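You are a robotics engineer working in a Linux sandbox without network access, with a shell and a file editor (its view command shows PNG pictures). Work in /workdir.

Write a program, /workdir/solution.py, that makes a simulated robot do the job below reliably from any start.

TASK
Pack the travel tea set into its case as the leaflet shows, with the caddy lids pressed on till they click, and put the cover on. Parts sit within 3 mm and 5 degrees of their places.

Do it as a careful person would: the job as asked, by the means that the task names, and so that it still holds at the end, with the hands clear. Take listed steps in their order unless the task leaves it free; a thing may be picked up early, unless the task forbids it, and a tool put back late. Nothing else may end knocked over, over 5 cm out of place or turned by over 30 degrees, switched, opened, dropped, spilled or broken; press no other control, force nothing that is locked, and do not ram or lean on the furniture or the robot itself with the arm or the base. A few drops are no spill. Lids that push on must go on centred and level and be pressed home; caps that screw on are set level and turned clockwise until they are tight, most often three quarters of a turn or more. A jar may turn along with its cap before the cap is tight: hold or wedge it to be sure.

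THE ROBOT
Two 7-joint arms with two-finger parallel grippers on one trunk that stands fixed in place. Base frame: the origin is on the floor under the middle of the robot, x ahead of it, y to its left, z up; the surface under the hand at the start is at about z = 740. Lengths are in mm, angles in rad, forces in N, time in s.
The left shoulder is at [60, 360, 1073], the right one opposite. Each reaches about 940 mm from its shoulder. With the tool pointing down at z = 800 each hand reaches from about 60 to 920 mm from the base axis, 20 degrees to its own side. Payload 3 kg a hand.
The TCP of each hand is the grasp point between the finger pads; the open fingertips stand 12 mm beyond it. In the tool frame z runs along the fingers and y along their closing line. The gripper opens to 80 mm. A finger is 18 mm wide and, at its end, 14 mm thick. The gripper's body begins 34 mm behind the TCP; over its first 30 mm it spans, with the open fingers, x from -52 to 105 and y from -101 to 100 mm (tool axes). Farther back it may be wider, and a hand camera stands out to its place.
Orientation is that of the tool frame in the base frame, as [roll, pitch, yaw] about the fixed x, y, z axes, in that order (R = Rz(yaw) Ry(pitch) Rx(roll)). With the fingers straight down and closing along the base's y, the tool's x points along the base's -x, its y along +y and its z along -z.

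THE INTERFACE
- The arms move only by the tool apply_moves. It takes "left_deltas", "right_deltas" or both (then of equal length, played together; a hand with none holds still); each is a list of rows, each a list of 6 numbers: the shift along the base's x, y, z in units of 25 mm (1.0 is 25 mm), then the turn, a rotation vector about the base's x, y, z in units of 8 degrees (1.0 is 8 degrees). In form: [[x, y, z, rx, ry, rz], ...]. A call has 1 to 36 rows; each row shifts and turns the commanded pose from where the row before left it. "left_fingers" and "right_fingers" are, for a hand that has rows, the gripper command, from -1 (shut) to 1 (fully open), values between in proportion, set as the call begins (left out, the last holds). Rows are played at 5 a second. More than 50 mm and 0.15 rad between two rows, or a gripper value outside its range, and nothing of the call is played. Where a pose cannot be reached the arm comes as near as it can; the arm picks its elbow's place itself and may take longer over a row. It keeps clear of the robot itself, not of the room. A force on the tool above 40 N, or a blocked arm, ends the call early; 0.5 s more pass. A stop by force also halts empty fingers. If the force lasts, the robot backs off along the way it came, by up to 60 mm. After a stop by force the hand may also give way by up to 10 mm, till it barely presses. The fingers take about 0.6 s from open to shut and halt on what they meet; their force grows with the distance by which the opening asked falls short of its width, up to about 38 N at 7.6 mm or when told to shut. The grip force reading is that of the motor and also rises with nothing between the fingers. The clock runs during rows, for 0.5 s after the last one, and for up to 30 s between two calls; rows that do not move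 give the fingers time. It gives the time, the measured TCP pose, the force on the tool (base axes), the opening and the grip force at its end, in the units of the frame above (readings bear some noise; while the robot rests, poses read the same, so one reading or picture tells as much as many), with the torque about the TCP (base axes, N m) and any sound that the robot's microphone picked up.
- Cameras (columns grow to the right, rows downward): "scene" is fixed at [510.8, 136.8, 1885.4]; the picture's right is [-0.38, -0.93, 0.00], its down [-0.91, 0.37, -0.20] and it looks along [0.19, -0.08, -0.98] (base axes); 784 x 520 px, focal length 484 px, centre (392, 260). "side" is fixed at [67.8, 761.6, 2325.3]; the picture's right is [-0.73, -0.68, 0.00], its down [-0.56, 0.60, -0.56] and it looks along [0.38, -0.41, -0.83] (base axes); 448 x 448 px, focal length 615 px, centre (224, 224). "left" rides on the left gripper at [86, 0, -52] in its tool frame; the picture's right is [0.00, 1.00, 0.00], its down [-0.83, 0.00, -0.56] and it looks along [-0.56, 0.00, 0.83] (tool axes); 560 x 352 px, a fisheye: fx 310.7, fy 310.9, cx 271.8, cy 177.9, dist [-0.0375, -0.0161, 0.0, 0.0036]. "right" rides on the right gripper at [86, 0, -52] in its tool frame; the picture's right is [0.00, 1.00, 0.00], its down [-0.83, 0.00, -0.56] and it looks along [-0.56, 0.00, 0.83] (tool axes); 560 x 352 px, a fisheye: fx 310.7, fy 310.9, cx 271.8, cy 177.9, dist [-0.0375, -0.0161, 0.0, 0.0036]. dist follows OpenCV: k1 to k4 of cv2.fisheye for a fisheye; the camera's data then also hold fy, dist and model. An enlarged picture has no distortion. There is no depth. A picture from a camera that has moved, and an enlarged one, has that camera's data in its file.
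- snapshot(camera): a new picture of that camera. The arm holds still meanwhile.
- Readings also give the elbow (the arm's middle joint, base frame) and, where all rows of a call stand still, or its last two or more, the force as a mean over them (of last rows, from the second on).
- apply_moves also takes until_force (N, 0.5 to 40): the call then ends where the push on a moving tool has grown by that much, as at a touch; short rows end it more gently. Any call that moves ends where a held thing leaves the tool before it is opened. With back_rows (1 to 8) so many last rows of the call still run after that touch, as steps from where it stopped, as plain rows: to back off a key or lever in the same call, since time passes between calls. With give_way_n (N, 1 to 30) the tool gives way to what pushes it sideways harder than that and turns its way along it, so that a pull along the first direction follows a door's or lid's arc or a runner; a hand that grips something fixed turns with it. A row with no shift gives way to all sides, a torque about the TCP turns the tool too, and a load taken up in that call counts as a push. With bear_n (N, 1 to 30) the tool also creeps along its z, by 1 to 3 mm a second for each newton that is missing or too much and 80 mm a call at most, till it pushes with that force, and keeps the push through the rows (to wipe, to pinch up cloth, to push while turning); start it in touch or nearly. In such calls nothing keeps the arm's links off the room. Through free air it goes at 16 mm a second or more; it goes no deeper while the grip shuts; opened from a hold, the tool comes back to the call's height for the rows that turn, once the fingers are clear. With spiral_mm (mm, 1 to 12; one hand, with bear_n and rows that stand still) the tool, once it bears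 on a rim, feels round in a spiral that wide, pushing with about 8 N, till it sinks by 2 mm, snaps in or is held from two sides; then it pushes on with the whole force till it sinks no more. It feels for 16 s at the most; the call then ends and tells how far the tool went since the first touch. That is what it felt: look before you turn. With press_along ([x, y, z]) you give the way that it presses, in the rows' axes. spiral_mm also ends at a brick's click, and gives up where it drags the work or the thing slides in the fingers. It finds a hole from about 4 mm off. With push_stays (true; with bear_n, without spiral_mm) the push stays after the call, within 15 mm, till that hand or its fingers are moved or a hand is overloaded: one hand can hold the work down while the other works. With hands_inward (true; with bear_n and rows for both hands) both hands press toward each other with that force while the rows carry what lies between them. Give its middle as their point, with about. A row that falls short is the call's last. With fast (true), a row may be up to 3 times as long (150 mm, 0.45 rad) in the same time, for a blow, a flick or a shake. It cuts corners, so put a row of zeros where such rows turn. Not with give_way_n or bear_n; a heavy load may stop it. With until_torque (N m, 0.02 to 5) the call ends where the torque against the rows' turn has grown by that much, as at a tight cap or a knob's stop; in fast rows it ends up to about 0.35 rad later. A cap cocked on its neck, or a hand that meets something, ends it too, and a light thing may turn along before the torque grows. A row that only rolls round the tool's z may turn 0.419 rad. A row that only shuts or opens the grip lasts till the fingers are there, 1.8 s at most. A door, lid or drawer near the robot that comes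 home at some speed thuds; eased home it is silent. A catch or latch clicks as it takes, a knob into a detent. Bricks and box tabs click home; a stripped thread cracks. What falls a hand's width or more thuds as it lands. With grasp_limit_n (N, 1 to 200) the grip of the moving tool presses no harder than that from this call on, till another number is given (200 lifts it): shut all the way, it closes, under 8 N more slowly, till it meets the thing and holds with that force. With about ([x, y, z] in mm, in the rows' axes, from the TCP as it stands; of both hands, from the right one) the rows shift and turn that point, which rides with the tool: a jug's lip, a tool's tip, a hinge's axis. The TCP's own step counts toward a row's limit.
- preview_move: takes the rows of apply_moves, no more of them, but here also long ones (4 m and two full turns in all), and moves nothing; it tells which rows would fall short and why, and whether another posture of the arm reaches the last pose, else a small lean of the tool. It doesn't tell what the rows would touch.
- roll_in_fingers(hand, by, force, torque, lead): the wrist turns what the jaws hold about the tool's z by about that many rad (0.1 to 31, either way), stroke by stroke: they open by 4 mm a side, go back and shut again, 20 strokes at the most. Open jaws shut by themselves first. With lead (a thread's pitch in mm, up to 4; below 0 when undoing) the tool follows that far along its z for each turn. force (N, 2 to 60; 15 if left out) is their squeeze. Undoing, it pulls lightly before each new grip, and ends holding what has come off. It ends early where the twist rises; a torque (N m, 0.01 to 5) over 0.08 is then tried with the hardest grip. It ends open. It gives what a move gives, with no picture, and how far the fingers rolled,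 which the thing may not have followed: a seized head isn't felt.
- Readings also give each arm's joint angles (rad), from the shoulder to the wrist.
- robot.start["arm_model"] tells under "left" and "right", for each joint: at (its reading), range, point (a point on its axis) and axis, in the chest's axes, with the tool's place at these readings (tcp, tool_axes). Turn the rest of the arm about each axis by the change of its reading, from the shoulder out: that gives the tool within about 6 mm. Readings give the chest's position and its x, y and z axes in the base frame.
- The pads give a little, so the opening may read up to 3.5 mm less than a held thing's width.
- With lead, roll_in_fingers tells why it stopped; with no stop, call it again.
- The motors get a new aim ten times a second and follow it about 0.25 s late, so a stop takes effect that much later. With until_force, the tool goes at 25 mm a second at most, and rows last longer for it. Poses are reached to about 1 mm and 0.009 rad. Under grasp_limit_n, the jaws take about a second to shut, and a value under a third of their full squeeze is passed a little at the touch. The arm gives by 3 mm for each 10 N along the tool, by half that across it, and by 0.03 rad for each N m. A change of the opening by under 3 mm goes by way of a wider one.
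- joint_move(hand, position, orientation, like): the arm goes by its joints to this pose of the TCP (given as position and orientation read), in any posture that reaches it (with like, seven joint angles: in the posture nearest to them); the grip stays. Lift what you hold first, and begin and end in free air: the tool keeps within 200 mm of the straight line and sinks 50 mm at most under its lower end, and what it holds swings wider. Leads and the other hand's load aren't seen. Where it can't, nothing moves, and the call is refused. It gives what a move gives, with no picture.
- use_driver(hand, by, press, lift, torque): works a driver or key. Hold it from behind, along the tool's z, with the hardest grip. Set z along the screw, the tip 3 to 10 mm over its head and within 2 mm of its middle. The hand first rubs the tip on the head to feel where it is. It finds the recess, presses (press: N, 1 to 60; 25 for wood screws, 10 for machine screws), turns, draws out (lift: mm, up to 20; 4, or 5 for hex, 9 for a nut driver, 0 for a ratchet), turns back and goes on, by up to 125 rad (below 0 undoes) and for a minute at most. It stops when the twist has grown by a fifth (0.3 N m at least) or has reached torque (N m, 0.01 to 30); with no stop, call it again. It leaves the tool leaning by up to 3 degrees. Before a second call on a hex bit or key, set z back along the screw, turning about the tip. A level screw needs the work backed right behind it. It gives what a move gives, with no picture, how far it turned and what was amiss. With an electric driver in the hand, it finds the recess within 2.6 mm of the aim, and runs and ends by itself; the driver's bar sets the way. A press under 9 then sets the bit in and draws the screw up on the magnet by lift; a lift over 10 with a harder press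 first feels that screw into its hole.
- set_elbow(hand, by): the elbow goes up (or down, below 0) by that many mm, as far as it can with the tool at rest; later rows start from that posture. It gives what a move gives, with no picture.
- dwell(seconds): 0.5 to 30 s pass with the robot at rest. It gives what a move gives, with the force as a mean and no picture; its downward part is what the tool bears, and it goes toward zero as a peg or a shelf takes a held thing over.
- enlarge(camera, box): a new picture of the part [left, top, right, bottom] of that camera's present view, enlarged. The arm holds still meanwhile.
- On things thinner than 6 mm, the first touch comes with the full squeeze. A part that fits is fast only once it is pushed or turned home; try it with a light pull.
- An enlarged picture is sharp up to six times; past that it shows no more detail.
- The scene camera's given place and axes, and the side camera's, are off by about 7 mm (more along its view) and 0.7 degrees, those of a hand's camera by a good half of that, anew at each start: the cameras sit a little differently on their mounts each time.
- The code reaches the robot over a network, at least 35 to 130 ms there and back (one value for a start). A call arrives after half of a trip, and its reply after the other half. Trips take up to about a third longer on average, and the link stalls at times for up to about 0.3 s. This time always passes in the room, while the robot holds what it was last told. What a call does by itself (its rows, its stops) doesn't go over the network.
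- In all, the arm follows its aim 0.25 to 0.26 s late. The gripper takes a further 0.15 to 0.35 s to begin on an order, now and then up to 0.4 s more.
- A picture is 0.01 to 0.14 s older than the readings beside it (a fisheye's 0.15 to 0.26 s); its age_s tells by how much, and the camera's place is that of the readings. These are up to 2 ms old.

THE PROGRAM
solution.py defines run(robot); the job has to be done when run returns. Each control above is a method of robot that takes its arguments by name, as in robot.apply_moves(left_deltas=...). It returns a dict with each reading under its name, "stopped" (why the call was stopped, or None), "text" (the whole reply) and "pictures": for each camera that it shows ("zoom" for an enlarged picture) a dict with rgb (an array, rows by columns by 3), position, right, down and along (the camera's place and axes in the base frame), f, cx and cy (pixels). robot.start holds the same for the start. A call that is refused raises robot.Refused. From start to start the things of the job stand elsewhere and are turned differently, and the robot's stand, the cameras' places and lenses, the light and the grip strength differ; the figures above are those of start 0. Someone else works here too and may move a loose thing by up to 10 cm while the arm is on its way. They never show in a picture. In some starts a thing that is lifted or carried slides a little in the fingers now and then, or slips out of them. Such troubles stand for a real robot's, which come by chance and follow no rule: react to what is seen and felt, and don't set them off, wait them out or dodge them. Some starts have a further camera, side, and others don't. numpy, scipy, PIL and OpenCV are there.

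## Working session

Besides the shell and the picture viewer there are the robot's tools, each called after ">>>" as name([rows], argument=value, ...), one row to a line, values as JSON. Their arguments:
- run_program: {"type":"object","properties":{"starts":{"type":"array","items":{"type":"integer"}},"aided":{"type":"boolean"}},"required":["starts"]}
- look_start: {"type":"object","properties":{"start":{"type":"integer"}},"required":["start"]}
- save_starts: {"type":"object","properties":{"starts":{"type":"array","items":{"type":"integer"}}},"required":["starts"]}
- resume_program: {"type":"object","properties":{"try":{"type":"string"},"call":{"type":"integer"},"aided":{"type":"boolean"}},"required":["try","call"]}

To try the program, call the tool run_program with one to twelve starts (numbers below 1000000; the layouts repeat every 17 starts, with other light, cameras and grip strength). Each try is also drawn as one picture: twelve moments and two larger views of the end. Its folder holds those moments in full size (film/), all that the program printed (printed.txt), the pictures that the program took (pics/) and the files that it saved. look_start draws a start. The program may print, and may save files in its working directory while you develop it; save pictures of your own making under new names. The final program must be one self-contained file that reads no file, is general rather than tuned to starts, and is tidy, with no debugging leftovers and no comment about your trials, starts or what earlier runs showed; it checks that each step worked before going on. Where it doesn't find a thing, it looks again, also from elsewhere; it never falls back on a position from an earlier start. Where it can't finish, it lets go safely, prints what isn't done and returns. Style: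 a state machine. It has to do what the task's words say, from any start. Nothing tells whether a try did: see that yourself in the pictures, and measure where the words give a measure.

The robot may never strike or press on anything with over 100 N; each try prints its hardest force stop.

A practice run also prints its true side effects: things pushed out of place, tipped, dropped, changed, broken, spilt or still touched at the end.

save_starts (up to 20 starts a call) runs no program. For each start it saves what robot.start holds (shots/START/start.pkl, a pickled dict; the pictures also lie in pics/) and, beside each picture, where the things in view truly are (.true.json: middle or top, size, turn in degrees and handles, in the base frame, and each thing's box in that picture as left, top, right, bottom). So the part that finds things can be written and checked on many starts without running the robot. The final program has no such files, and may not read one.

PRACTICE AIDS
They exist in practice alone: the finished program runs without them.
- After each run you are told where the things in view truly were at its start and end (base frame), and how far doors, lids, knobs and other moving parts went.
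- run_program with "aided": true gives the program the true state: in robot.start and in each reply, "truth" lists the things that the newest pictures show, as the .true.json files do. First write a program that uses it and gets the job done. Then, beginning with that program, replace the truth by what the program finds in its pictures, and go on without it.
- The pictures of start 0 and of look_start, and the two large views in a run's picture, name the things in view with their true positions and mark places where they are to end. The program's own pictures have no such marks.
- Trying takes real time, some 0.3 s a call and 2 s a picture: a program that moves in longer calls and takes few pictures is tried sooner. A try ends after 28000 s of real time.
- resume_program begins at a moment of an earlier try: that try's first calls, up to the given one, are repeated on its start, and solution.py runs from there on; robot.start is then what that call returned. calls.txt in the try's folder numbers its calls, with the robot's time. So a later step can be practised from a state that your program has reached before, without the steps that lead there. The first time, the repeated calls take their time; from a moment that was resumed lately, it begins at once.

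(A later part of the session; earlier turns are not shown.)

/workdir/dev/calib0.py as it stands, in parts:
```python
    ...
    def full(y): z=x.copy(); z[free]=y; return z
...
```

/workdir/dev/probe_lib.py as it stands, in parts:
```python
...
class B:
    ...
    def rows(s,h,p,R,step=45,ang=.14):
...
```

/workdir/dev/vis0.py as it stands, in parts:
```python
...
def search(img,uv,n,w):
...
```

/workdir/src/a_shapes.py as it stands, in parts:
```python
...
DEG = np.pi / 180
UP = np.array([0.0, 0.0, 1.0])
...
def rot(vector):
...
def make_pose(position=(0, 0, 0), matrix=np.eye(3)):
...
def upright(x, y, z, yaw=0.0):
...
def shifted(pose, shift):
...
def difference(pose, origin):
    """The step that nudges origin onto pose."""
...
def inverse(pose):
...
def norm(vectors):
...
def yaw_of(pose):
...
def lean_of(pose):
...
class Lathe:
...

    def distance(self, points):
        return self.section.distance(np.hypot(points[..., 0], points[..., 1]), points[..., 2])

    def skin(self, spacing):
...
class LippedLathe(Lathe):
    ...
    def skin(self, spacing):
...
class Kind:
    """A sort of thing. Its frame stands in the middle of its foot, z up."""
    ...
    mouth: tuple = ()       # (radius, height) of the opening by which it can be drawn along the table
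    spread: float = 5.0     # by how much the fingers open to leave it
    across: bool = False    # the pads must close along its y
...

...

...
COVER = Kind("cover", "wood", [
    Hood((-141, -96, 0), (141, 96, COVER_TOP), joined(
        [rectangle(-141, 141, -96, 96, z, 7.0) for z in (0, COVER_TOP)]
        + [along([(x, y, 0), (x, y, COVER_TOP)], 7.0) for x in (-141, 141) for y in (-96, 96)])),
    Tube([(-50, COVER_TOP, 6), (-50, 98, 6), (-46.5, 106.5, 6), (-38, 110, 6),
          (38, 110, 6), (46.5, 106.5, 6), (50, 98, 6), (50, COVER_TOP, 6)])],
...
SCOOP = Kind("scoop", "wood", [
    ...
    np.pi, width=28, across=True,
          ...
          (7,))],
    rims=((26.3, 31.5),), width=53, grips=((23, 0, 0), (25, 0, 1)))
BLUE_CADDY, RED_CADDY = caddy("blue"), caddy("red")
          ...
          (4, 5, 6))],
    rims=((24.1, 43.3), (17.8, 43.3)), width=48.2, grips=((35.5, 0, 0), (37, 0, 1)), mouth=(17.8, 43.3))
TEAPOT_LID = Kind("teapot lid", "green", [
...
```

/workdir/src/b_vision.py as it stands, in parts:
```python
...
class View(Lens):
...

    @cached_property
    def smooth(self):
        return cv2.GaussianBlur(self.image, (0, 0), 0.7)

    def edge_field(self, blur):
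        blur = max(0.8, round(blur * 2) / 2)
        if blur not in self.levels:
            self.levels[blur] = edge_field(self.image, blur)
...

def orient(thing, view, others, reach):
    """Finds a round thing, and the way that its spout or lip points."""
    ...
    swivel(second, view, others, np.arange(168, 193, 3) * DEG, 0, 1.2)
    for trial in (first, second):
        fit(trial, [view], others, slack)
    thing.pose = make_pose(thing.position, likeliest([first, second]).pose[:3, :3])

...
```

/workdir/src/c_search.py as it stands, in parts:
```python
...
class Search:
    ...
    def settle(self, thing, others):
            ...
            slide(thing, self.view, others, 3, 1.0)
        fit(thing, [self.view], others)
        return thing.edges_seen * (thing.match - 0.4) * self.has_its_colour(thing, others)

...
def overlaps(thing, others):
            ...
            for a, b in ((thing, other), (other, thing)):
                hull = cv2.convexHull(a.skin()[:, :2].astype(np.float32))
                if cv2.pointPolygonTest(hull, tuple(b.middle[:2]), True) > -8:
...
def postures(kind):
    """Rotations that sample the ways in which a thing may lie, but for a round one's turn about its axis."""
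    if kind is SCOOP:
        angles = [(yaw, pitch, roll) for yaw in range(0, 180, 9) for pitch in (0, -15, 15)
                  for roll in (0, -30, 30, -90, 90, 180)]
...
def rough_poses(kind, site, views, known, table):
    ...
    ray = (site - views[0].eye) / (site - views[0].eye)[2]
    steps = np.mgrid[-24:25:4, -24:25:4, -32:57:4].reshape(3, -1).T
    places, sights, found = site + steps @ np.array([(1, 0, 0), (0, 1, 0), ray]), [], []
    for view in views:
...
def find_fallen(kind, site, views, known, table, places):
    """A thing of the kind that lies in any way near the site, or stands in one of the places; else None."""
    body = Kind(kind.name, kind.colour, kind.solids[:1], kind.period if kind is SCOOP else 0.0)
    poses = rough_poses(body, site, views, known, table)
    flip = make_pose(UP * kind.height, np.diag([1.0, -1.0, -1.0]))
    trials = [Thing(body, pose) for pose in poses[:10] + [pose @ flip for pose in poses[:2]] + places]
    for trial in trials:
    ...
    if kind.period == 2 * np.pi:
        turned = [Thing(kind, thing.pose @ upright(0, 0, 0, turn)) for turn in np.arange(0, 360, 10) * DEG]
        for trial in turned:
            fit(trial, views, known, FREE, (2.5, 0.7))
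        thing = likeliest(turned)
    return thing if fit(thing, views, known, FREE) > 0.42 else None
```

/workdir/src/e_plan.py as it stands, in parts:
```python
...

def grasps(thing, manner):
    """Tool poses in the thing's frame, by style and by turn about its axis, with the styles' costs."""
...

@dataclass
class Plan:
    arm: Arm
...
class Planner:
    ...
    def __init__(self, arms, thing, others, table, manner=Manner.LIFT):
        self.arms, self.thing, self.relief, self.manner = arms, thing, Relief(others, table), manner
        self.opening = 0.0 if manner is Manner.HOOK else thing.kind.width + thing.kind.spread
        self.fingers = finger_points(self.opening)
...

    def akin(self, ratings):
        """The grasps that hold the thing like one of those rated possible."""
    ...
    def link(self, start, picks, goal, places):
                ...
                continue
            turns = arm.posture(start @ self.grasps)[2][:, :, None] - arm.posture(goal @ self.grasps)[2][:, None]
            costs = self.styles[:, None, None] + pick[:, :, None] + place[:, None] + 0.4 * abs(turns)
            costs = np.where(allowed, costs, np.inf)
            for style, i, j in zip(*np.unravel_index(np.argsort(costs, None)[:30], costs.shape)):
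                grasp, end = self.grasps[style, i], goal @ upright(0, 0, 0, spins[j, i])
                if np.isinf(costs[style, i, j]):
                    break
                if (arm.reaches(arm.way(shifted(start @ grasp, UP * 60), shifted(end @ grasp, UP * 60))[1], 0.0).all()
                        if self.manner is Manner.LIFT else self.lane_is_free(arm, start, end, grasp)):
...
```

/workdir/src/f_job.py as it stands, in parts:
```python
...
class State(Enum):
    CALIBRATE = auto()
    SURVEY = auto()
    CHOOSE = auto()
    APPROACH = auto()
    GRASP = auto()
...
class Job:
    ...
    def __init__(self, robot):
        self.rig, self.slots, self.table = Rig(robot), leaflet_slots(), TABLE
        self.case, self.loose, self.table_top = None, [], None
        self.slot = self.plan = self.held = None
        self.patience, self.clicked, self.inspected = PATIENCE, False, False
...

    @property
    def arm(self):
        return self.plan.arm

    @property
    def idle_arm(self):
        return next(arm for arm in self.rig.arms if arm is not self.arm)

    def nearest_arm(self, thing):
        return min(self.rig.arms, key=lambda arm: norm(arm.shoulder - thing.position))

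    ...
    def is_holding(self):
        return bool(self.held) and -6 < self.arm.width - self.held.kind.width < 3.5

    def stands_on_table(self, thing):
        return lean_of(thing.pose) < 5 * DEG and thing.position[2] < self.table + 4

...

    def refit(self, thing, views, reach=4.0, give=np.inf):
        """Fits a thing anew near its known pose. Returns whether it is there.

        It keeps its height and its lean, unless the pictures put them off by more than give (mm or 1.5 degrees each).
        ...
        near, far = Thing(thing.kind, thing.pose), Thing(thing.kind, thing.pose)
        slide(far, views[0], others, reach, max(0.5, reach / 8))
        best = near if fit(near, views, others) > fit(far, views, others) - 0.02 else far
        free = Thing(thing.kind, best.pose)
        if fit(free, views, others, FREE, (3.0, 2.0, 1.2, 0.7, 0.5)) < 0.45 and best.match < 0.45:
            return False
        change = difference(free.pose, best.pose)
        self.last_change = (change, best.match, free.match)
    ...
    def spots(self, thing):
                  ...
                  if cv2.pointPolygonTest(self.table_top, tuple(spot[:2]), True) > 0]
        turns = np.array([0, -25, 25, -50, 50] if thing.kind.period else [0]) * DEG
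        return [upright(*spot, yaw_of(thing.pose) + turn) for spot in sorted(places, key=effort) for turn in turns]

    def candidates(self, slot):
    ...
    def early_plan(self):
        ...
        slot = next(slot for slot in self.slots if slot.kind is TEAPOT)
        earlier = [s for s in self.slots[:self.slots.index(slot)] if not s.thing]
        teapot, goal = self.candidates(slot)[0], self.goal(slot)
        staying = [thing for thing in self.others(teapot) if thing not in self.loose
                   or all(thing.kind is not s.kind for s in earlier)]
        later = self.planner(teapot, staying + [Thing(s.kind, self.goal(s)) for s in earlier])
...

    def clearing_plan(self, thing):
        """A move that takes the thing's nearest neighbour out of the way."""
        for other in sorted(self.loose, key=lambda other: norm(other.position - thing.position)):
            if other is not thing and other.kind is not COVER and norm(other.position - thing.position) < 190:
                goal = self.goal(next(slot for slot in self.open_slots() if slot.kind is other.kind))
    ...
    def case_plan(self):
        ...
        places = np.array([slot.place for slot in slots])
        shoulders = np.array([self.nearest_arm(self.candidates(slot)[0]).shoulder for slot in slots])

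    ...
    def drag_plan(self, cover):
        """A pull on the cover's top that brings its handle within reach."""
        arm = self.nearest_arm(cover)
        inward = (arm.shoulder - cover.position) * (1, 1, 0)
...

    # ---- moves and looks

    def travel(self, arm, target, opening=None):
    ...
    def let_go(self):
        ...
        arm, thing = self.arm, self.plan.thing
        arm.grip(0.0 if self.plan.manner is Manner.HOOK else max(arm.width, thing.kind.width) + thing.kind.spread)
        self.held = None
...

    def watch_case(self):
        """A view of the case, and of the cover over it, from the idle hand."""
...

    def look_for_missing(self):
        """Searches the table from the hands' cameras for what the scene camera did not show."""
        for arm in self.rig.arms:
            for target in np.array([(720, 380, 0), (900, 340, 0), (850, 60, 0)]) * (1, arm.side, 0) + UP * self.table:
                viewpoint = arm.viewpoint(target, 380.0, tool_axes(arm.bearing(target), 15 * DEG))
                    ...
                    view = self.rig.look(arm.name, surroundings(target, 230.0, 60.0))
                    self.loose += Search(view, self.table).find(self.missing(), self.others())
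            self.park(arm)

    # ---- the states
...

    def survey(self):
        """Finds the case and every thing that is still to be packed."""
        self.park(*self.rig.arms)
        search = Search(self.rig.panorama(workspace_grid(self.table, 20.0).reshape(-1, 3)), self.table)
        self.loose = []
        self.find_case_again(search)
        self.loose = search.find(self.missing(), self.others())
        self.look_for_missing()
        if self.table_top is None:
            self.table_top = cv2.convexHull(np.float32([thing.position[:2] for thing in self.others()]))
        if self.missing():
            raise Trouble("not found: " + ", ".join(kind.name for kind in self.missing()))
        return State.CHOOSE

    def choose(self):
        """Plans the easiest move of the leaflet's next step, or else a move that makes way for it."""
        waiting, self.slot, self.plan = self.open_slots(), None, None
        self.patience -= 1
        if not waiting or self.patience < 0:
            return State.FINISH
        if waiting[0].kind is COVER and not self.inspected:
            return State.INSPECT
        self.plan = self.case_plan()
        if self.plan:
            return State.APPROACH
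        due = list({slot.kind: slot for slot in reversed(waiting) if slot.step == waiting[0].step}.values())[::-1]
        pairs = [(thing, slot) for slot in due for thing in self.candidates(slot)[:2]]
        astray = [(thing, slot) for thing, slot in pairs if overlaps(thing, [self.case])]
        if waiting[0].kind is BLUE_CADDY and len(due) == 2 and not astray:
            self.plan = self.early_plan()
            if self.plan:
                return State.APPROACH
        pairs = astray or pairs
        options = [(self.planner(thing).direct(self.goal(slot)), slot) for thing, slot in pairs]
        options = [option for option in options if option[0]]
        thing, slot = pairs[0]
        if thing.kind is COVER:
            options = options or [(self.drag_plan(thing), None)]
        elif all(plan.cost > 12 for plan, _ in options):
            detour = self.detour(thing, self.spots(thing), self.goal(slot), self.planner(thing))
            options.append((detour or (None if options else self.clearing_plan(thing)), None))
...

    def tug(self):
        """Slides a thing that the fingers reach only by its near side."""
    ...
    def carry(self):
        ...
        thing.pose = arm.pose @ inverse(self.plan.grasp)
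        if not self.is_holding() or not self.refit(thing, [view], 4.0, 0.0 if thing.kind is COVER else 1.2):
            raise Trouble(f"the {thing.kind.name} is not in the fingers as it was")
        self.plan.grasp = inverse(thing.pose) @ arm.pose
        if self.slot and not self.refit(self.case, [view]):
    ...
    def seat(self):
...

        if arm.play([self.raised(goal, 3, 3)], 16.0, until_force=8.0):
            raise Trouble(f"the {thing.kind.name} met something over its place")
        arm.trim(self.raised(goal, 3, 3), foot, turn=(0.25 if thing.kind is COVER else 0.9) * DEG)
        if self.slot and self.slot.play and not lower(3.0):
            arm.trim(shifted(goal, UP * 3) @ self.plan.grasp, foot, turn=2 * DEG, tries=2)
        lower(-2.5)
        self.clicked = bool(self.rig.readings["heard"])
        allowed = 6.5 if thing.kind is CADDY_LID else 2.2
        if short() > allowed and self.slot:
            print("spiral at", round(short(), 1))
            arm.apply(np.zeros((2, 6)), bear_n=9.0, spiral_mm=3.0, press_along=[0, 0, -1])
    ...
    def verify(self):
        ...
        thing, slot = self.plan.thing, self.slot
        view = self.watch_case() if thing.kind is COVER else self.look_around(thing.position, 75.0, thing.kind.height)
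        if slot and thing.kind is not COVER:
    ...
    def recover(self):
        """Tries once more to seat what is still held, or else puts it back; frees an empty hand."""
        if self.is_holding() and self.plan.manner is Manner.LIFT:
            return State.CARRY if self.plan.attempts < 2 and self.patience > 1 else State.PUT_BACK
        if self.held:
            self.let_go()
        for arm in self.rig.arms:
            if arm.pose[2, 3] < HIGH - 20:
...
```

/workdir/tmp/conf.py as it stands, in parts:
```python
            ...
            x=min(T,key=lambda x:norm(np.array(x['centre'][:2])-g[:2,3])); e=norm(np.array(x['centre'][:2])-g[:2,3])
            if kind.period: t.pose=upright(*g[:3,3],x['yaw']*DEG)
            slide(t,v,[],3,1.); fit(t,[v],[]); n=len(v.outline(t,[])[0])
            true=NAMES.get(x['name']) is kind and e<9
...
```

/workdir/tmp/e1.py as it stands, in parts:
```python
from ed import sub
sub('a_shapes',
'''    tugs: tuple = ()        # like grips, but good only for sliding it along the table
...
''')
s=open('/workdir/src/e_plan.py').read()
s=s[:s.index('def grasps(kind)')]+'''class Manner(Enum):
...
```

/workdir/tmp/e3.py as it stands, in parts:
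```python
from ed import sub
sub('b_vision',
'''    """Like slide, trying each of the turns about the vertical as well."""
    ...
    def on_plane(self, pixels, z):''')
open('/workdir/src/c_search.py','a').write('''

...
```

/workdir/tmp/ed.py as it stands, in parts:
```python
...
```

View /workdir/tmp/v.png

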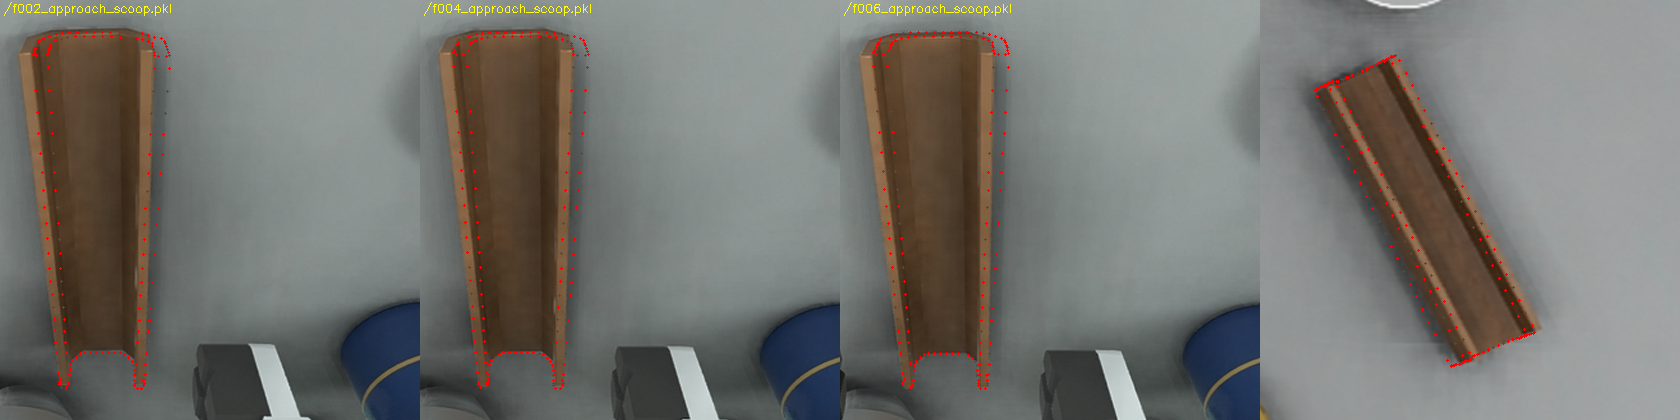

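```bash
cd /workdir && cat > tmp/e4.py <<'E'
from ed import sub
sub('b_vision',
'''def orient(thing, view, others, reach):''',
'''def fit_from(starts, kind, views, others, slack):
    """The best of the fits from several poses."""
    trials = [Thing(kind, pose) for pose in starts]
    for trial in trials:
        fit(trial, views, others, slack)
    return likeliest(trials)


def fit_well(thing, views, others, slack=STANDING):
    """Like fit; the scoop is jolted as well, since one of its parallel edges is easily taken for another."""
    fit(thing, views, others, slack)
    jolts = [(8, 0, 0, 0), (0, 3, 0, 0), (0, 0, 0, 0.055), (0, 1.5, 0, 0.03), (0, 1.5, 0, -0.03)]
    jolts += [(0, 0, 3, 0)] * (slack is FREE)
    for _ in range(3 if thing.kind is SCOOP else 0):
        starts = [thing.pose @ upright(*np.multiply(jolt, sign)) for jolt in jolts for sign in (-1, 1)]
        best = fit_from(starts, SCOOP, views, others, slack)
        if best.match < thing.match + 0.02:
            break
        thing.pose, thing.match, thing.edges_seen = best.pose, best.match, best.edges_seen
    return thing.match


def orient(thing, view, others, reach):''',
'''    for trial in (first, second):
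        fit(trial, [view], others, slack)
    thing.pose = make_pose(thing.position, likeliest([first, second]).pose[:3, :3])''',
'''    best = fit_from([first.pose, second.pose], thing.kind, [view], others, slack)
    thing.pose = make_pose(thing.position, best.pose[:3, :3])''')
sub('c_search',
'''        fit(thing, [self.view], others)
        return''','''        fit_well(thing, [self.view], others)
        return''',
'''                hull = cv2.convexHull(a.skin()[:, :2].astype(np.float32))''',
'''                hull = cv2.convexHull(carry(a.pose, a.kind.body.skin)[:, :2].astype(np.float32))''',
'''    steps = np.mgrid[-24:25:4, -24:25:4, -32:57:4].reshape(3, -1).T
''','''    steps = np.mgrid[-24:25:4, -24:25:4, 8:97:4].reshape(3, -1).T + UP * (table - site[2])
''',
'''    body = Kind(kind.name, kind.colour, kind.solids[:1], kind.period if kind is SCOOP else 0.0)
    poses = rough_poses(body, site, views, known, table)''','''    poses = rough_poses(kind.body, site, views, known, table)''',
'trials = [Thing(body, pose) for','trials = [Thing(kind.body, pose) for',
'''        turned = [Thing(kind, thing.pose @ upright(0, 0, 0, turn)) for turn in np.arange(0, 360, 10) * DEG]
        for trial in turned:
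            fit(trial, views, known, FREE, (2.5, 0.7))
        thing = likeliest(turned)
    return thing if fit(thing, views, known, FREE) > 0.42 else None''',
'''        turned = [thing.pose @ upright(0, 0, 0, turn) for turn in np.arange(0, 360, 10) * DEG]
        thing = fit_from(turned, kind, views, known, FREE)
    return thing if fit_well(thing, views, known, FREE) > 0.42 else None''')
sub('a_shapes',
'''    spread: float = 5.0 ''','''    lying: float = 90.0     # its lean, in degrees, when it lies on its side
    spread: float = 5.0 ''',
'''    @cached_property
    def fine_skin(self):''','''    @cached_property
    def body(self):
        """The kind without handle or spout."""
        return Kind(self.name, self.colour, self.solids[:1], self.period if self.period < 6 else 0.0)

    @cached_property
    def fine_skin(self):''',
'grips=((23, 0, 0), (25, 0, 1)))','grips=((23, 0, 0), (25, 0, 1)), lying=66.5)',
'mouth=(17.8, 43.3))','mouth=(17.8, 43.3), lying=82.0)',
'''    def distance(self, points):
        return self.kind.distance(''','''    @property
    def toppled(self):
        return lean_of(self.pose) > 25 * DEG

    def distance(self, points):
        return self.kind.distance(''')
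sub('c_search','''    if kind is SCOOP:
        angles''','''    if kind.period:
        angles''')

s=open('/workdir/src/e_plan.py').read()
s=s[:s.index('def grasps(thing, manner)')]+'''def styles(thing, manner):
    """Ways to take hold, as (height of the pads' middle, their offset from the axis, tilt, lean, cost)."""
    kind, grips = thing.kind, thing.kind.grips
    slants = [(tilt, 0) for tilt in (-26, -20, -14, -8, 0, 8, 14, 20, 26, 32, 38, 44)]
    if kind is COVER:
        slants = [(0, lean) for lean in range(-36, 37, 6)]
    elif manner is Manner.HOOK:
        radius, height = kind.mouth
        room = np.sqrt(radius ** 2 - 14.5 ** 2) - 8.5
        grips = [(height - 7, share * room, 2 + 2 * share) for share in (0, 0.5, 1)]
        slants = [(tilt, 0) for tilt in (26, 32, 38, 44, 49)]
    found = [(tips + 9 * (np.cos(tilt) + abs(np.sin(tilt))), shift, tilt, lean, cost) for tips, offset, cost in grips
             for tilt, lean in np.array(slants) * DEG for shift in {offset, -offset}]
    for height in np.arange(0, kind.height + 5, 6) if thing.toppled else ():
        middle, whole = (abs(kind.skin[abs(kind.skin[:, 2] - height) < half, 1]).max() for half in (5.5, 12))
        if middle > whole - 0.5:
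            cost = 0.5 + abs(height - kind.height / 2) / 15
            found += [(height, 0, tilt, 0, cost) for tilt in np.arange(-175, 180, 10) * DEG]
    return np.array(found)


def grasps(kind, ways, yaws):
    """Tool poses in a thing's frame, by style and by turn about its axis."""
    tools = [make_pose((offset, 0, height), tool_axes(0.0, tilt, lean)) @ make_pose(-3 * UP)
             for height, offset, tilt, lean, _ in ways]
    return np.array([upright(*kind.hold) @ upright(0, 0, 0, yaw) for yaw in yaws]) @ np.array(tools)[:, None]


'''+s[s.index('@dataclass\nclass Plan'):]
a=s.index('        self.opening = 0.0 if manner'); b=s.index('    def akin(self')
s=s[:a]+'''        kind, ways = thing.kind, styles(thing, manner)
        width = np.ptp(kind.skin[:, 1]) if thing.toppled else kind.width
        self.opening = 0.0 if manner is Manner.HOOK else width + kind.spread
        self.fingers = finger_points(self.opening)
        self.yaws = np.arange(0, 360, 180 if kind.across else 7.5) * DEG
        self.grasps, self.prices = grasps(kind, ways, self.yaws), ways[:, -1]
        self.usable = np.ones(self.grasps.shape[:2], bool)
        if manner is not Manner.HOOK:
            own = Relief([thing], table - 100)
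            self.usable = own.rise(thing.pose @ self.grasps, hand_points(self.opening + 4), 3) < -0.3
        self.picks = self.rate(thing.pose, True)

    def rate(self, pose, wanted):
        """For each arm, the cost of each wanted grasp on the thing at that pose, and the room beside the fingers."""
        poses, ratings = pose @ self.grasps, {}
        wanted = wanted & self.usable & (poses[..., 2, 2] < -0.55)
        for arm in self.arms:
            possible = wanted.copy()
            for lift in (0, 60):
                possible[possible] = arm.reaches(make_pose(UP * lift) @ poses[possible])
            possible[possible] = self.relief.rise(poses[possible], BODY_POINTS, 10) < -4
            room, cost = np.zeros(possible.shape), np.full(possible.shape, np.inf)
            for margin, price in MARGINS.items():
                possible[possible] = self.relief.rise(poses[possible], self.fingers, margin) < -1
                room[possible], cost[possible] = margin, price
            tools = poses[room > 0]
            spare, bend, turn = arm.posture(tools)
            strain = 4 * np.exp(-spare / 8) + np.exp((0.1 - bend) / 0.2) + ((turn + 0.6) / 2.2) ** 2
            slant = (np.arccos(np.minimum(-tools[:, 2, 2], 1)) / (31 * DEG)) ** 2
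            cost[room > 0] += strain + slant + 40 * tools[:, 2, 1] ** 2 * (self.thing.kind is not COVER)
            ratings[arm] = cost, room
        return ratings

'''+s[b:]
open('/workdir/src/e_plan.py','w').write(s)
sub('e_plan',
'''            turns = arm.posture(start @ self.grasps)[2][:, :, None] - arm.posture(goal @ self.grasps)[2][:, None]
            costs = self.styles[:, None, None] + pick[:, :, None] + place[:, None] + 0.4 * abs(turns)
            costs = np.where(allowed, costs, np.inf)
            for style, i, j in zip(*np.unravel_index(np.argsort(costs, None)[:30], costs.shape)):
                grasp, end = self.grasps[style, i], goal @ upright(0, 0, 0, spins[j, i])
                if np.isinf(costs[style, i, j]):
                    break
''','''            style, i, j = np.nonzero(allowed & np.isfinite(pick)[:, :, None] & np.isfinite(place)[:, None])
            first, last = (arm.posture(pose @ self.grasps[rows])[2] for pose in (start, goal))
''')
E
echo
```

```text
(no output)
```

```bash
cd /workdir && python - <<'E'
s=open('tmp/e4.py').read()
s=s[:s.index("sub('e_plan',\n'''            turns = arm.posture")]
s+='''
s=open('/workdir/src/e_plan.py').read()
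a=s.index('            if np.isinf(pick.min() + place.min()):'); b=s.index('        return cheapest(plans)')
s=s[:a]+"""            rows = np.flatnonzero(np.isfinite(pick.min(1) + place.min(1)))
            first, last = (arm.posture(pose @ self.grasps[rows])[2] for pose in (start, goal))
            costs = self.prices[rows, None, None] + pick[rows, :, None] + place[rows, None]
            costs = np.where(allowed, costs + 0.4 * abs(first[:, :, None] - last[:, None]), np.inf)
            for row, i, j in zip(*np.unravel_index(np.argsort(costs, None)[:30], costs.shape)):
                grasp, end = self.grasps[rows[row], i], goal @ upright(0, 0, 0, spins[j, i])
                if np.isfinite(costs[row, i, j]) and self.way_is_free(arm, start, end, grasp):
                    wider = 0 if self.manner is Manner.HOOK else np.clip(2 * room[rows[row], i] - 4, 0, 9)
                    opening = min(self.opening + wider, FULL_OPENING)
                    plans.append(Plan(arm, self.thing, end, grasp, opening, self.manner, costs[row, i, j]))
                    break
"""+s[b:]
open('/workdir/src/e_plan.py','w').write(s)
sub('e_plan',
"""    def lane_is_free(self, arm, start, goal, grasp):
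""","""    def way_is_free(self, arm, start, goal, grasp):
        if self.manner is Manner.LIFT:
            return arm.reaches(arm.way(shifted(start @ grasp, UP * 60), shifted(goal @ grasp, UP * 60))[1], 0.0).all()
""",
"""        for spot in islice((spot for spot in spots if self.relief.rise(spot, self.thing.kind.skin, 12) < 1), 600):""",
"""        for spot in islice(self.vacant(spots, 12), 600):""",
"""    def by_way_of(self""","""    def vacant(self, spots, margin):
        return (spot for spot in spots if self.relief.rise(spot, self.thing.kind.skin, margin) < 1)

    def by_way_of(self""")
'''
open('tmp/e4.py','w').write(s)
E
cd tmp && python e4.py && cat > e5.py <<'E'
from ed import sub
sub('f_job',
'''    SURVEY = auto()
''','''    SURVEY = auto()
    LOCATE = auto()
''',
'''        self.case, self.loose, self.table_top = None, [], None
''','''        self.case, self.loose, self.newcomers = None, [], []
        self.search = self.first_view = self.table_top = None
''',
'''        return bool(self.held) and -6 < self.arm.width - self.held.kind.width < 3.5''',
'''        return bool(self.held) and self.arm.width > 5 and self.arm.reading("gripper_force") > 3''',
'''        return lean_of(thing.pose) < 5 * DEG and thing.position[2] < self.table + 4''',
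'''        return lean_of(thing.pose) < 6 * DEG and thing.position[2] < self.table + 3''',
'''    def refit(self, thing, views, reach=4.0, give=np.inf):
        """Fits a thing anew near its known pose. Returns whether it is there.
''','''    def refit(self, thing, views, reach=4.0, give=np.inf, axes=np.eye(3)[:2]):
        """Fits a thing anew within reach of its known pose along two axes. Returns whether it is there.
''',
'''        slide(far, views[0], others, reach, max(0.5, reach / 8))
        best = near if fit(near, views, others) > fit(far, views, others) - 0.02 else far
        free = Thing(thing.kind, best.pose)
        if fit(free, views, others, FREE, (3.0, 2.0, 1.2, 0.7, 0.5)) < 0.45 and best.match < 0.45:
            return False
''','''        slide(far, views[0], others, reach, max(0.5, reach / 8), axes)
        best = near if fit_well(near, views, others) > fit_well(far, views, others) - 0.02 else far
        free = Thing(thing.kind, best.pose)
        if fit(free, views, others, FREE, (3.0, 2.0, 1.2, 0.7, 0.5)) < 0.42 and best.match < 0.42:
            return False
''',
'''        turns = np.array([0, -25, 25, -50, 50] if thing.kind.period else [0]) * DEG
        return [upright(*spot, yaw_of(thing.pose) + turn) for spot in sorted(places, key=effort) for turn in turns]
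''','''        turns = [0] if not thing.kind.period else range(0, 360, 30) if thing.toppled else [0, -25, 25, -50, 50]
        return [upright(*spot, yaw_of(thing.pose) + turn * DEG) for spot in sorted(places, key=effort) for turn in turns]
''',
'''        earlier = [s for s in self.slots[:self.slots.index(slot)] if not s.thing]
''','''        earlier = [s for s in self.slots[:self.slots.index(slot)] if not s.thing]
        if [s.kind for s in earlier[:2]] != [BLUE_CADDY, RED_CADDY]:
            return None
''',
'''    def clearing_plan(self, thing):''','''    def turning_plan(self, thing):
        """A move that lays a fallen thing on its side in such a way that it can be stood up next."""
        planner, kind = self.planner(thing), thing.kind
        places = list(planner.vacant(self.spots(thing), 35))
        lying = Thing(kind, make_pose(matrix=rot((0, kind.lying * DEG, 0))))
        lying = shifted(lying.pose, -np.r_[lying.middle[:2], lying.skin()[:, 2].min()])
        turns = (0,) if kind.period else np.arange(0, 360, 45) * DEG
        spots = [place @ upright(0, 0, 0, turn) @ lying for place in places for turn in turns]
        return planner.by_way_of(spots, places[0], planner) if places else None

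    def clearing_plan(self, thing):''',
'''            if other is not thing and other.kind is not COVER and norm(other.position - thing.position) < 190:''',
'''            if other is not thing and other.kind is not COVER and norm(other.position - thing.position) < 150:''',
'''    def look_for_missing(self):''','''    def examine(self, kind, site, guesses):
        """Looks at a site from several sides for a thing of the kind, however it lies. Returns whether it is there."""
        arm, views = self.nearest_arm(site), [self.search.view]
        self.park(*(other for other in self.rig.arms if other is not arm))
        for turn, tilt in np.array([(-40, 0), (20, 28), (90, 0)]) * DEG:
            viewpoint = arm.viewpoint(site, 260.0, tool_axes(arm.bearing(site) - arm.side * turn, tilt))
            if viewpoint is not None:
                arm.swing(viewpoint, opening=FULL_OPENING, rest=2)
                views.append(self.rig.look(arm.name, surroundings(site - UP * 40, 90.0, 90.0)))
        places = [self.case.pose @ upright(*slot.place) for slot in self.slots]
        guesses = guesses + [place for place in places if norm(place[:2, 3] - site[:2]) < 50]
        thing = find_fallen(kind, site, views, self.others(), self.table, guesses)
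        if thing and self.stands_on_table(thing):
            thing.pose = upright(*thing.middle[:2], self.table, yaw_of(thing.pose))
        self.loose += [thing] if thing else []
        return bool(thing)

    def look_for_missing(self):''',
'''    def nearest_arm(self, thing):
        return min(self.rig.arms, key=lambda arm: norm(arm.shoulder - thing.position))''',
'''    def nearest_arm(self, point):
        return min(self.rig.arms, key=lambda arm: norm(arm.shoulder - point))''',
'self.nearest_arm(self.candidates(slot)[0])','self.nearest_arm(self.candidates(slot)[0].position)',
'self.nearest_arm(cover)','self.nearest_arm(cover.position)',
'''        for arm in self.rig.arms:
            for target in np.array([(720''','''        for arm in self.rig.arms if self.missing() else ():
            self.park(*(other for other in self.rig.arms if other is not arm))
            for target in np.array([(720''',
'''.find(self.missing(), self.others())
            self.park(arm)
''','''.find(self.missing(), self.others())
''')
s=open('/workdir/src/f_job.py').read()
a=s.index('    def survey(self):'); b=s.index('    def tug(self):')
s=s[:a]+'''    def survey(self):
        """Finds the case, and the things that stand on the table."""
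        self.park(*self.rig.arms)
        view = self.rig.panorama(workspace_grid(self.table, 20.0).reshape(-1, 3))
        untouched = [thing for thing in self.loose if not self.plan or thing is not self.plan.thing]
        self.search, self.loose = Search(view, self.table), []
        self.find_case_again(self.search)
        self.loose = self.search.find(self.missing(), self.others())
        if self.first_view is None:
            self.first_view, untouched = view, self.loose
            self.table_top = cv2.convexHull(np.float32([thing.position[:2] for thing in self.others()]))
        self.newcomers = [thing for thing in self.loose if thing.kind is not COVER
                          and all(norm(thing.position - old.position) > 4 for old in untouched)]
        return State.LOCATE if self.newcomers or self.missing() else State.CHOOSE

    def locate(self):
        """Looks closely at what has turned up in a new place, and for what is missing: it may have fallen over."""
        for thing in self.newcomers:
            self.loose.remove(thing)
            self.examine(thing.kind, thing.middle, [thing.pose])
        for kind in self.missing():
            for site in strange_sites(kind, self.search, self.first_view, self.others()):
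                if self.examine(kind, site, []):
                    break
        self.look_for_missing()
        return State.CHOOSE

    def choose(self):
        """Plans a move: of what has fallen, or the easiest of the leaflet's next step, or one that makes way."""
        waiting, self.slot, self.plan = self.open_slots(), None, None
        self.patience -= 1
        if not waiting or self.patience < 0:
            return State.FINISH
        due = list({slot.kind: slot for slot in reversed(waiting) if slot.step == waiting[0].step}.values())[::-1]
        pairs = [(thing, next(slot for slot in waiting if slot.kind is thing.kind)) for thing in self.loose
                 if not self.stands_on_table(thing)][:1]
        if not pairs and waiting[0].kind is COVER and not self.inspected:
            return State.INSPECT
        if not pairs and not self.missing():
            self.plan = self.case_plan() or self.early_plan()
        pairs = pairs or [(thing, slot) for slot in due for thing in self.candidates(slot)[:2]]
        if not pairs:
            raise Trouble(f"the {due[0].name} is not in sight")
        if not self.plan:
            self.plan, self.slot = self.best_move(pairs, due)
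        return State.APPROACH

    def approach(self):
        """Hovers over the thing and measures where it is."""
        arm, thing = self.arm, self.plan.thing
        self.park(self.idle_arm)
        self.travel(arm, self.over(thing, thing.pose @ self.plan.grasp, 45), self.plan.opening)
        view, before = self.look_at(thing, 20.0), thing.pose
        if thing.kind in (TEAPOT, PITCHER) and self.stands_on_table(thing):
            orient(thing, view, self.others(thing), 8)
        if not self.refit(thing, [view], 8.0, 4.0):
            raise Trouble(f"the {thing.kind.name} is not where it was")
        if norm(difference(thing.pose, before)[3:]) > 8 * DEG:
            return State.CHOOSE
        return State.DRAG if self.plan.manner is Manner.DRAG else State.GRASP

    def grasp(self):
        """Comes down and takes hold of the thing."""
        arm, thing, plan = self.arm, self.plan.thing, self.plan
        pick = thing.pose @ plan.grasp
        above = self.over(thing, pick, 16)
        arm.move(above)
        arm.trim(above, tolerance=0.8, tries=2)
        if arm.play([pick], 8.0, until_force=7.0):
            raise Trouble(f"the fingers met something beside the {thing.kind.name}")
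        arm.trim(pick, tolerance=0.8, tries=2)
        plan.pick, plan.grasp, self.held = arm.pose, inverse(thing.pose) @ arm.pose, thing
        if plan.manner is Manner.HOOK:
            arm.grip(2 * np.sqrt(thing.kind.mouth[0] ** 2 - 7 ** 2) - 26, 6)
            return State.TUG
        arm.grip(0.0, 6, grasp_limit_n=thing.kind.squeeze)
        width = arm.width
        if not (self.is_holding() and (thing.toppled or -6 < width - thing.kind.width < 3.5)):
            self.let_go()
            raise Trouble(f"the fingers closed to {width:.0f} mm on the {thing.kind.name}")
        return State.CARRY if plan.manner is Manner.LIFT else State.TUG

'''+s[b:]
open('/workdir/src/f_job.py','w').write(s)
sub('f_job',
'''    # ---- moves and looks
''','''    def best_move(self, pairs, due):
        """For pairs of a thing and a slot: the best plan, and its slot if it ends there."""
        options = [(self.planner(thing).direct(self.goal(slot)), slot) for thing, slot in pairs if slot in due]
        plan, target = min((option for option in options if option[0]), key=lambda o: o[0].cost, default=(None, None))
        thing, slot = pairs[0]
        if thing.kind is COVER:
            detour = None if plan else self.drag_plan(thing)
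        elif plan and plan.cost < 12 and not thing.toppled:
            detour = None
        else:
            detour = self.detour(thing, self.spots(thing), self.goal(slot), self.planner(thing))
            if not (plan or detour):
                detour = thing.toppled and self.turning_plan(thing) or self.clearing_plan(thing)
        if detour and (not plan or thing.toppled or detour.cost < plan.cost):
            return detour, None
        if not plan:
            raise Trouble(f"no way to take the {slot.name}")
        return plan, target

    # ---- moves and looks
''',
'''    def watch_case(self):''','''    def look_at(self, thing, margin):
        skin = thing.skin()
        foot = np.r_[thing.middle[:2], skin[:, 2].min()]
        return self.look_around(foot, norm(skin[:, :2] - foot[:2]).max() + margin, np.ptp(skin[:, 2]))

    def watch_case(self):''',
'''        if not self.is_holding() or not self.refit(thing, [view], 4.0, 0.0 if thing.kind is COVER else 1.2):
            raise Trouble(f"the {thing.kind.name} is not in the fingers as it was")
''','''        give, pads = 0.0 if thing.kind is COVER else 1.2, arm.pose[:3, [0, 2]].T
        there = self.refit(thing, [view], 4.0, give)
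        if not there or thing.match < 0.6:
            there = self.refit(thing, [view], 16.0, give, pads)
        if not (there and self.is_holding()):
            raise Trouble(f"the {thing.kind.name} is not in the fingers as it was")
''',
'''        if arm.play([self.raised(goal, 3, 3)], 16.0, until_force=8.0):
            raise Trouble(f"the {thing.kind.name} met something over its place")
        arm.trim(self.raised(goal, 3, 3), foot, turn=(0.25 if thing.kind is COVER else 0.9) * DEG)
        if self.slot and self.slot.play and not lower(3.0):
            arm.trim(shifted(goal, UP * 3) @ self.plan.grasp, foot, turn=2 * DEG, tries=2)
        lower(-2.5)
        self.clicked = bool(self.rig.readings["heard"])
        allowed = 6.5 if thing.kind is CADDY_LID else 2.2
        if short() > allowed and self.slot:
''','''        if self.slot:
            if arm.play([self.raised(goal, 3, 3)], 16.0, until_force=8.0):
                raise Trouble(f"the {thing.kind.name} met something over its place")
            arm.trim(self.raised(goal, 3, 3), foot, turn=(0.25 if thing.kind is COVER else 0.9) * DEG)
            if self.slot.play and not lower(3.0):
                arm.trim(shifted(goal, UP * 3) @ self.plan.grasp, foot, turn=2 * DEG, tries=2)
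        else:
            arm.move(self.raised(goal, 8, 14))
        lower(-2.5 if self.slot else -5.0)
        self.clicked = bool(self.rig.readings["heard"])
        allowed = 2.2 if self.slot and thing.kind is not CADDY_LID else 6.5
        if short() > allowed and self.slot and self.is_holding():
''',
'''self.look_around(thing.position, 75.0, thing.kind.height)''','''self.look_at(thing, max(75.0 - thing.kind.radius, 20.0))''',
'''        if self.is_holding() and self.plan.manner is Manner.LIFT:
            return State.CARRY if self.plan.attempts < 2 and self.patience > 1 else State.PUT_BACK
        if self.held:
            self.let_go()
''','''        if self.held and self.plan.manner is not Manner.LIFT:
            self.let_go()
        if self.is_holding():
            return State.CARRY if self.plan.attempts < 2 and self.patience > 1 else State.PUT_BACK
        self.held = None
''',
'''        arm.grip(0.0 if self.plan.manner is Manner.HOOK else max(arm.width, thing.kind.width) + thing.kind.spread)''',
'''        width = arm.width + 0.6 if self.is_holding() else self.plan.opening - thing.kind.spread
        arm.grip(0.0 if self.plan.manner is Manner.HOOK else max(width, thing.kind.width) + thing.kind.spread)''',
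)
E
python e5.py && cd .. && ./mk.sh wrap && (python dev/t5.py 0 2 3 5 > tmp/a.txt 2>&1 & python dev/t5.py 9 11 14 16 > tmp/b.txt 2>&1; wait; cat tmp/a.txt tmp/b.txt)
```

```text
2097 solution.py
0 24s [12] teapot r c12.7  t38 by[-86. -32.] -50; teapot r c4.9  t-20
2 30s [7] teapot r c11.7 HOOK[-0. -2. 57.] t38 by[-54. -76.] -50; teapot r c2.8  t-20
3 11s [12] teapot r c13.2 HOOK[-3. -4. 57.] t38 by[-70. -45.] -50; teapot r c2.5  t-20
5 7s [7] teapot r c13.2 HOOK[-1. -5. 57.] t38 by[-65. -29.] -50; teapot r c2.6  t-14
9 13s teapot r c9.9  t26
11 16s [7] teapot r c13.4 HOOK[ 0. -2. 57.] t38 by[-38. -60.] -25; teapot r c3.3  t-20
14 10s [12] teapot r c12.8 HOOK[ 0. -2. 57.] t38 by[-34.  -1.] -25; teapot r c3.6  t-20
16 15s [12] teapot r c10.4  t32 by[-70. -23.] -50; teapot r c4.7  t-20
```

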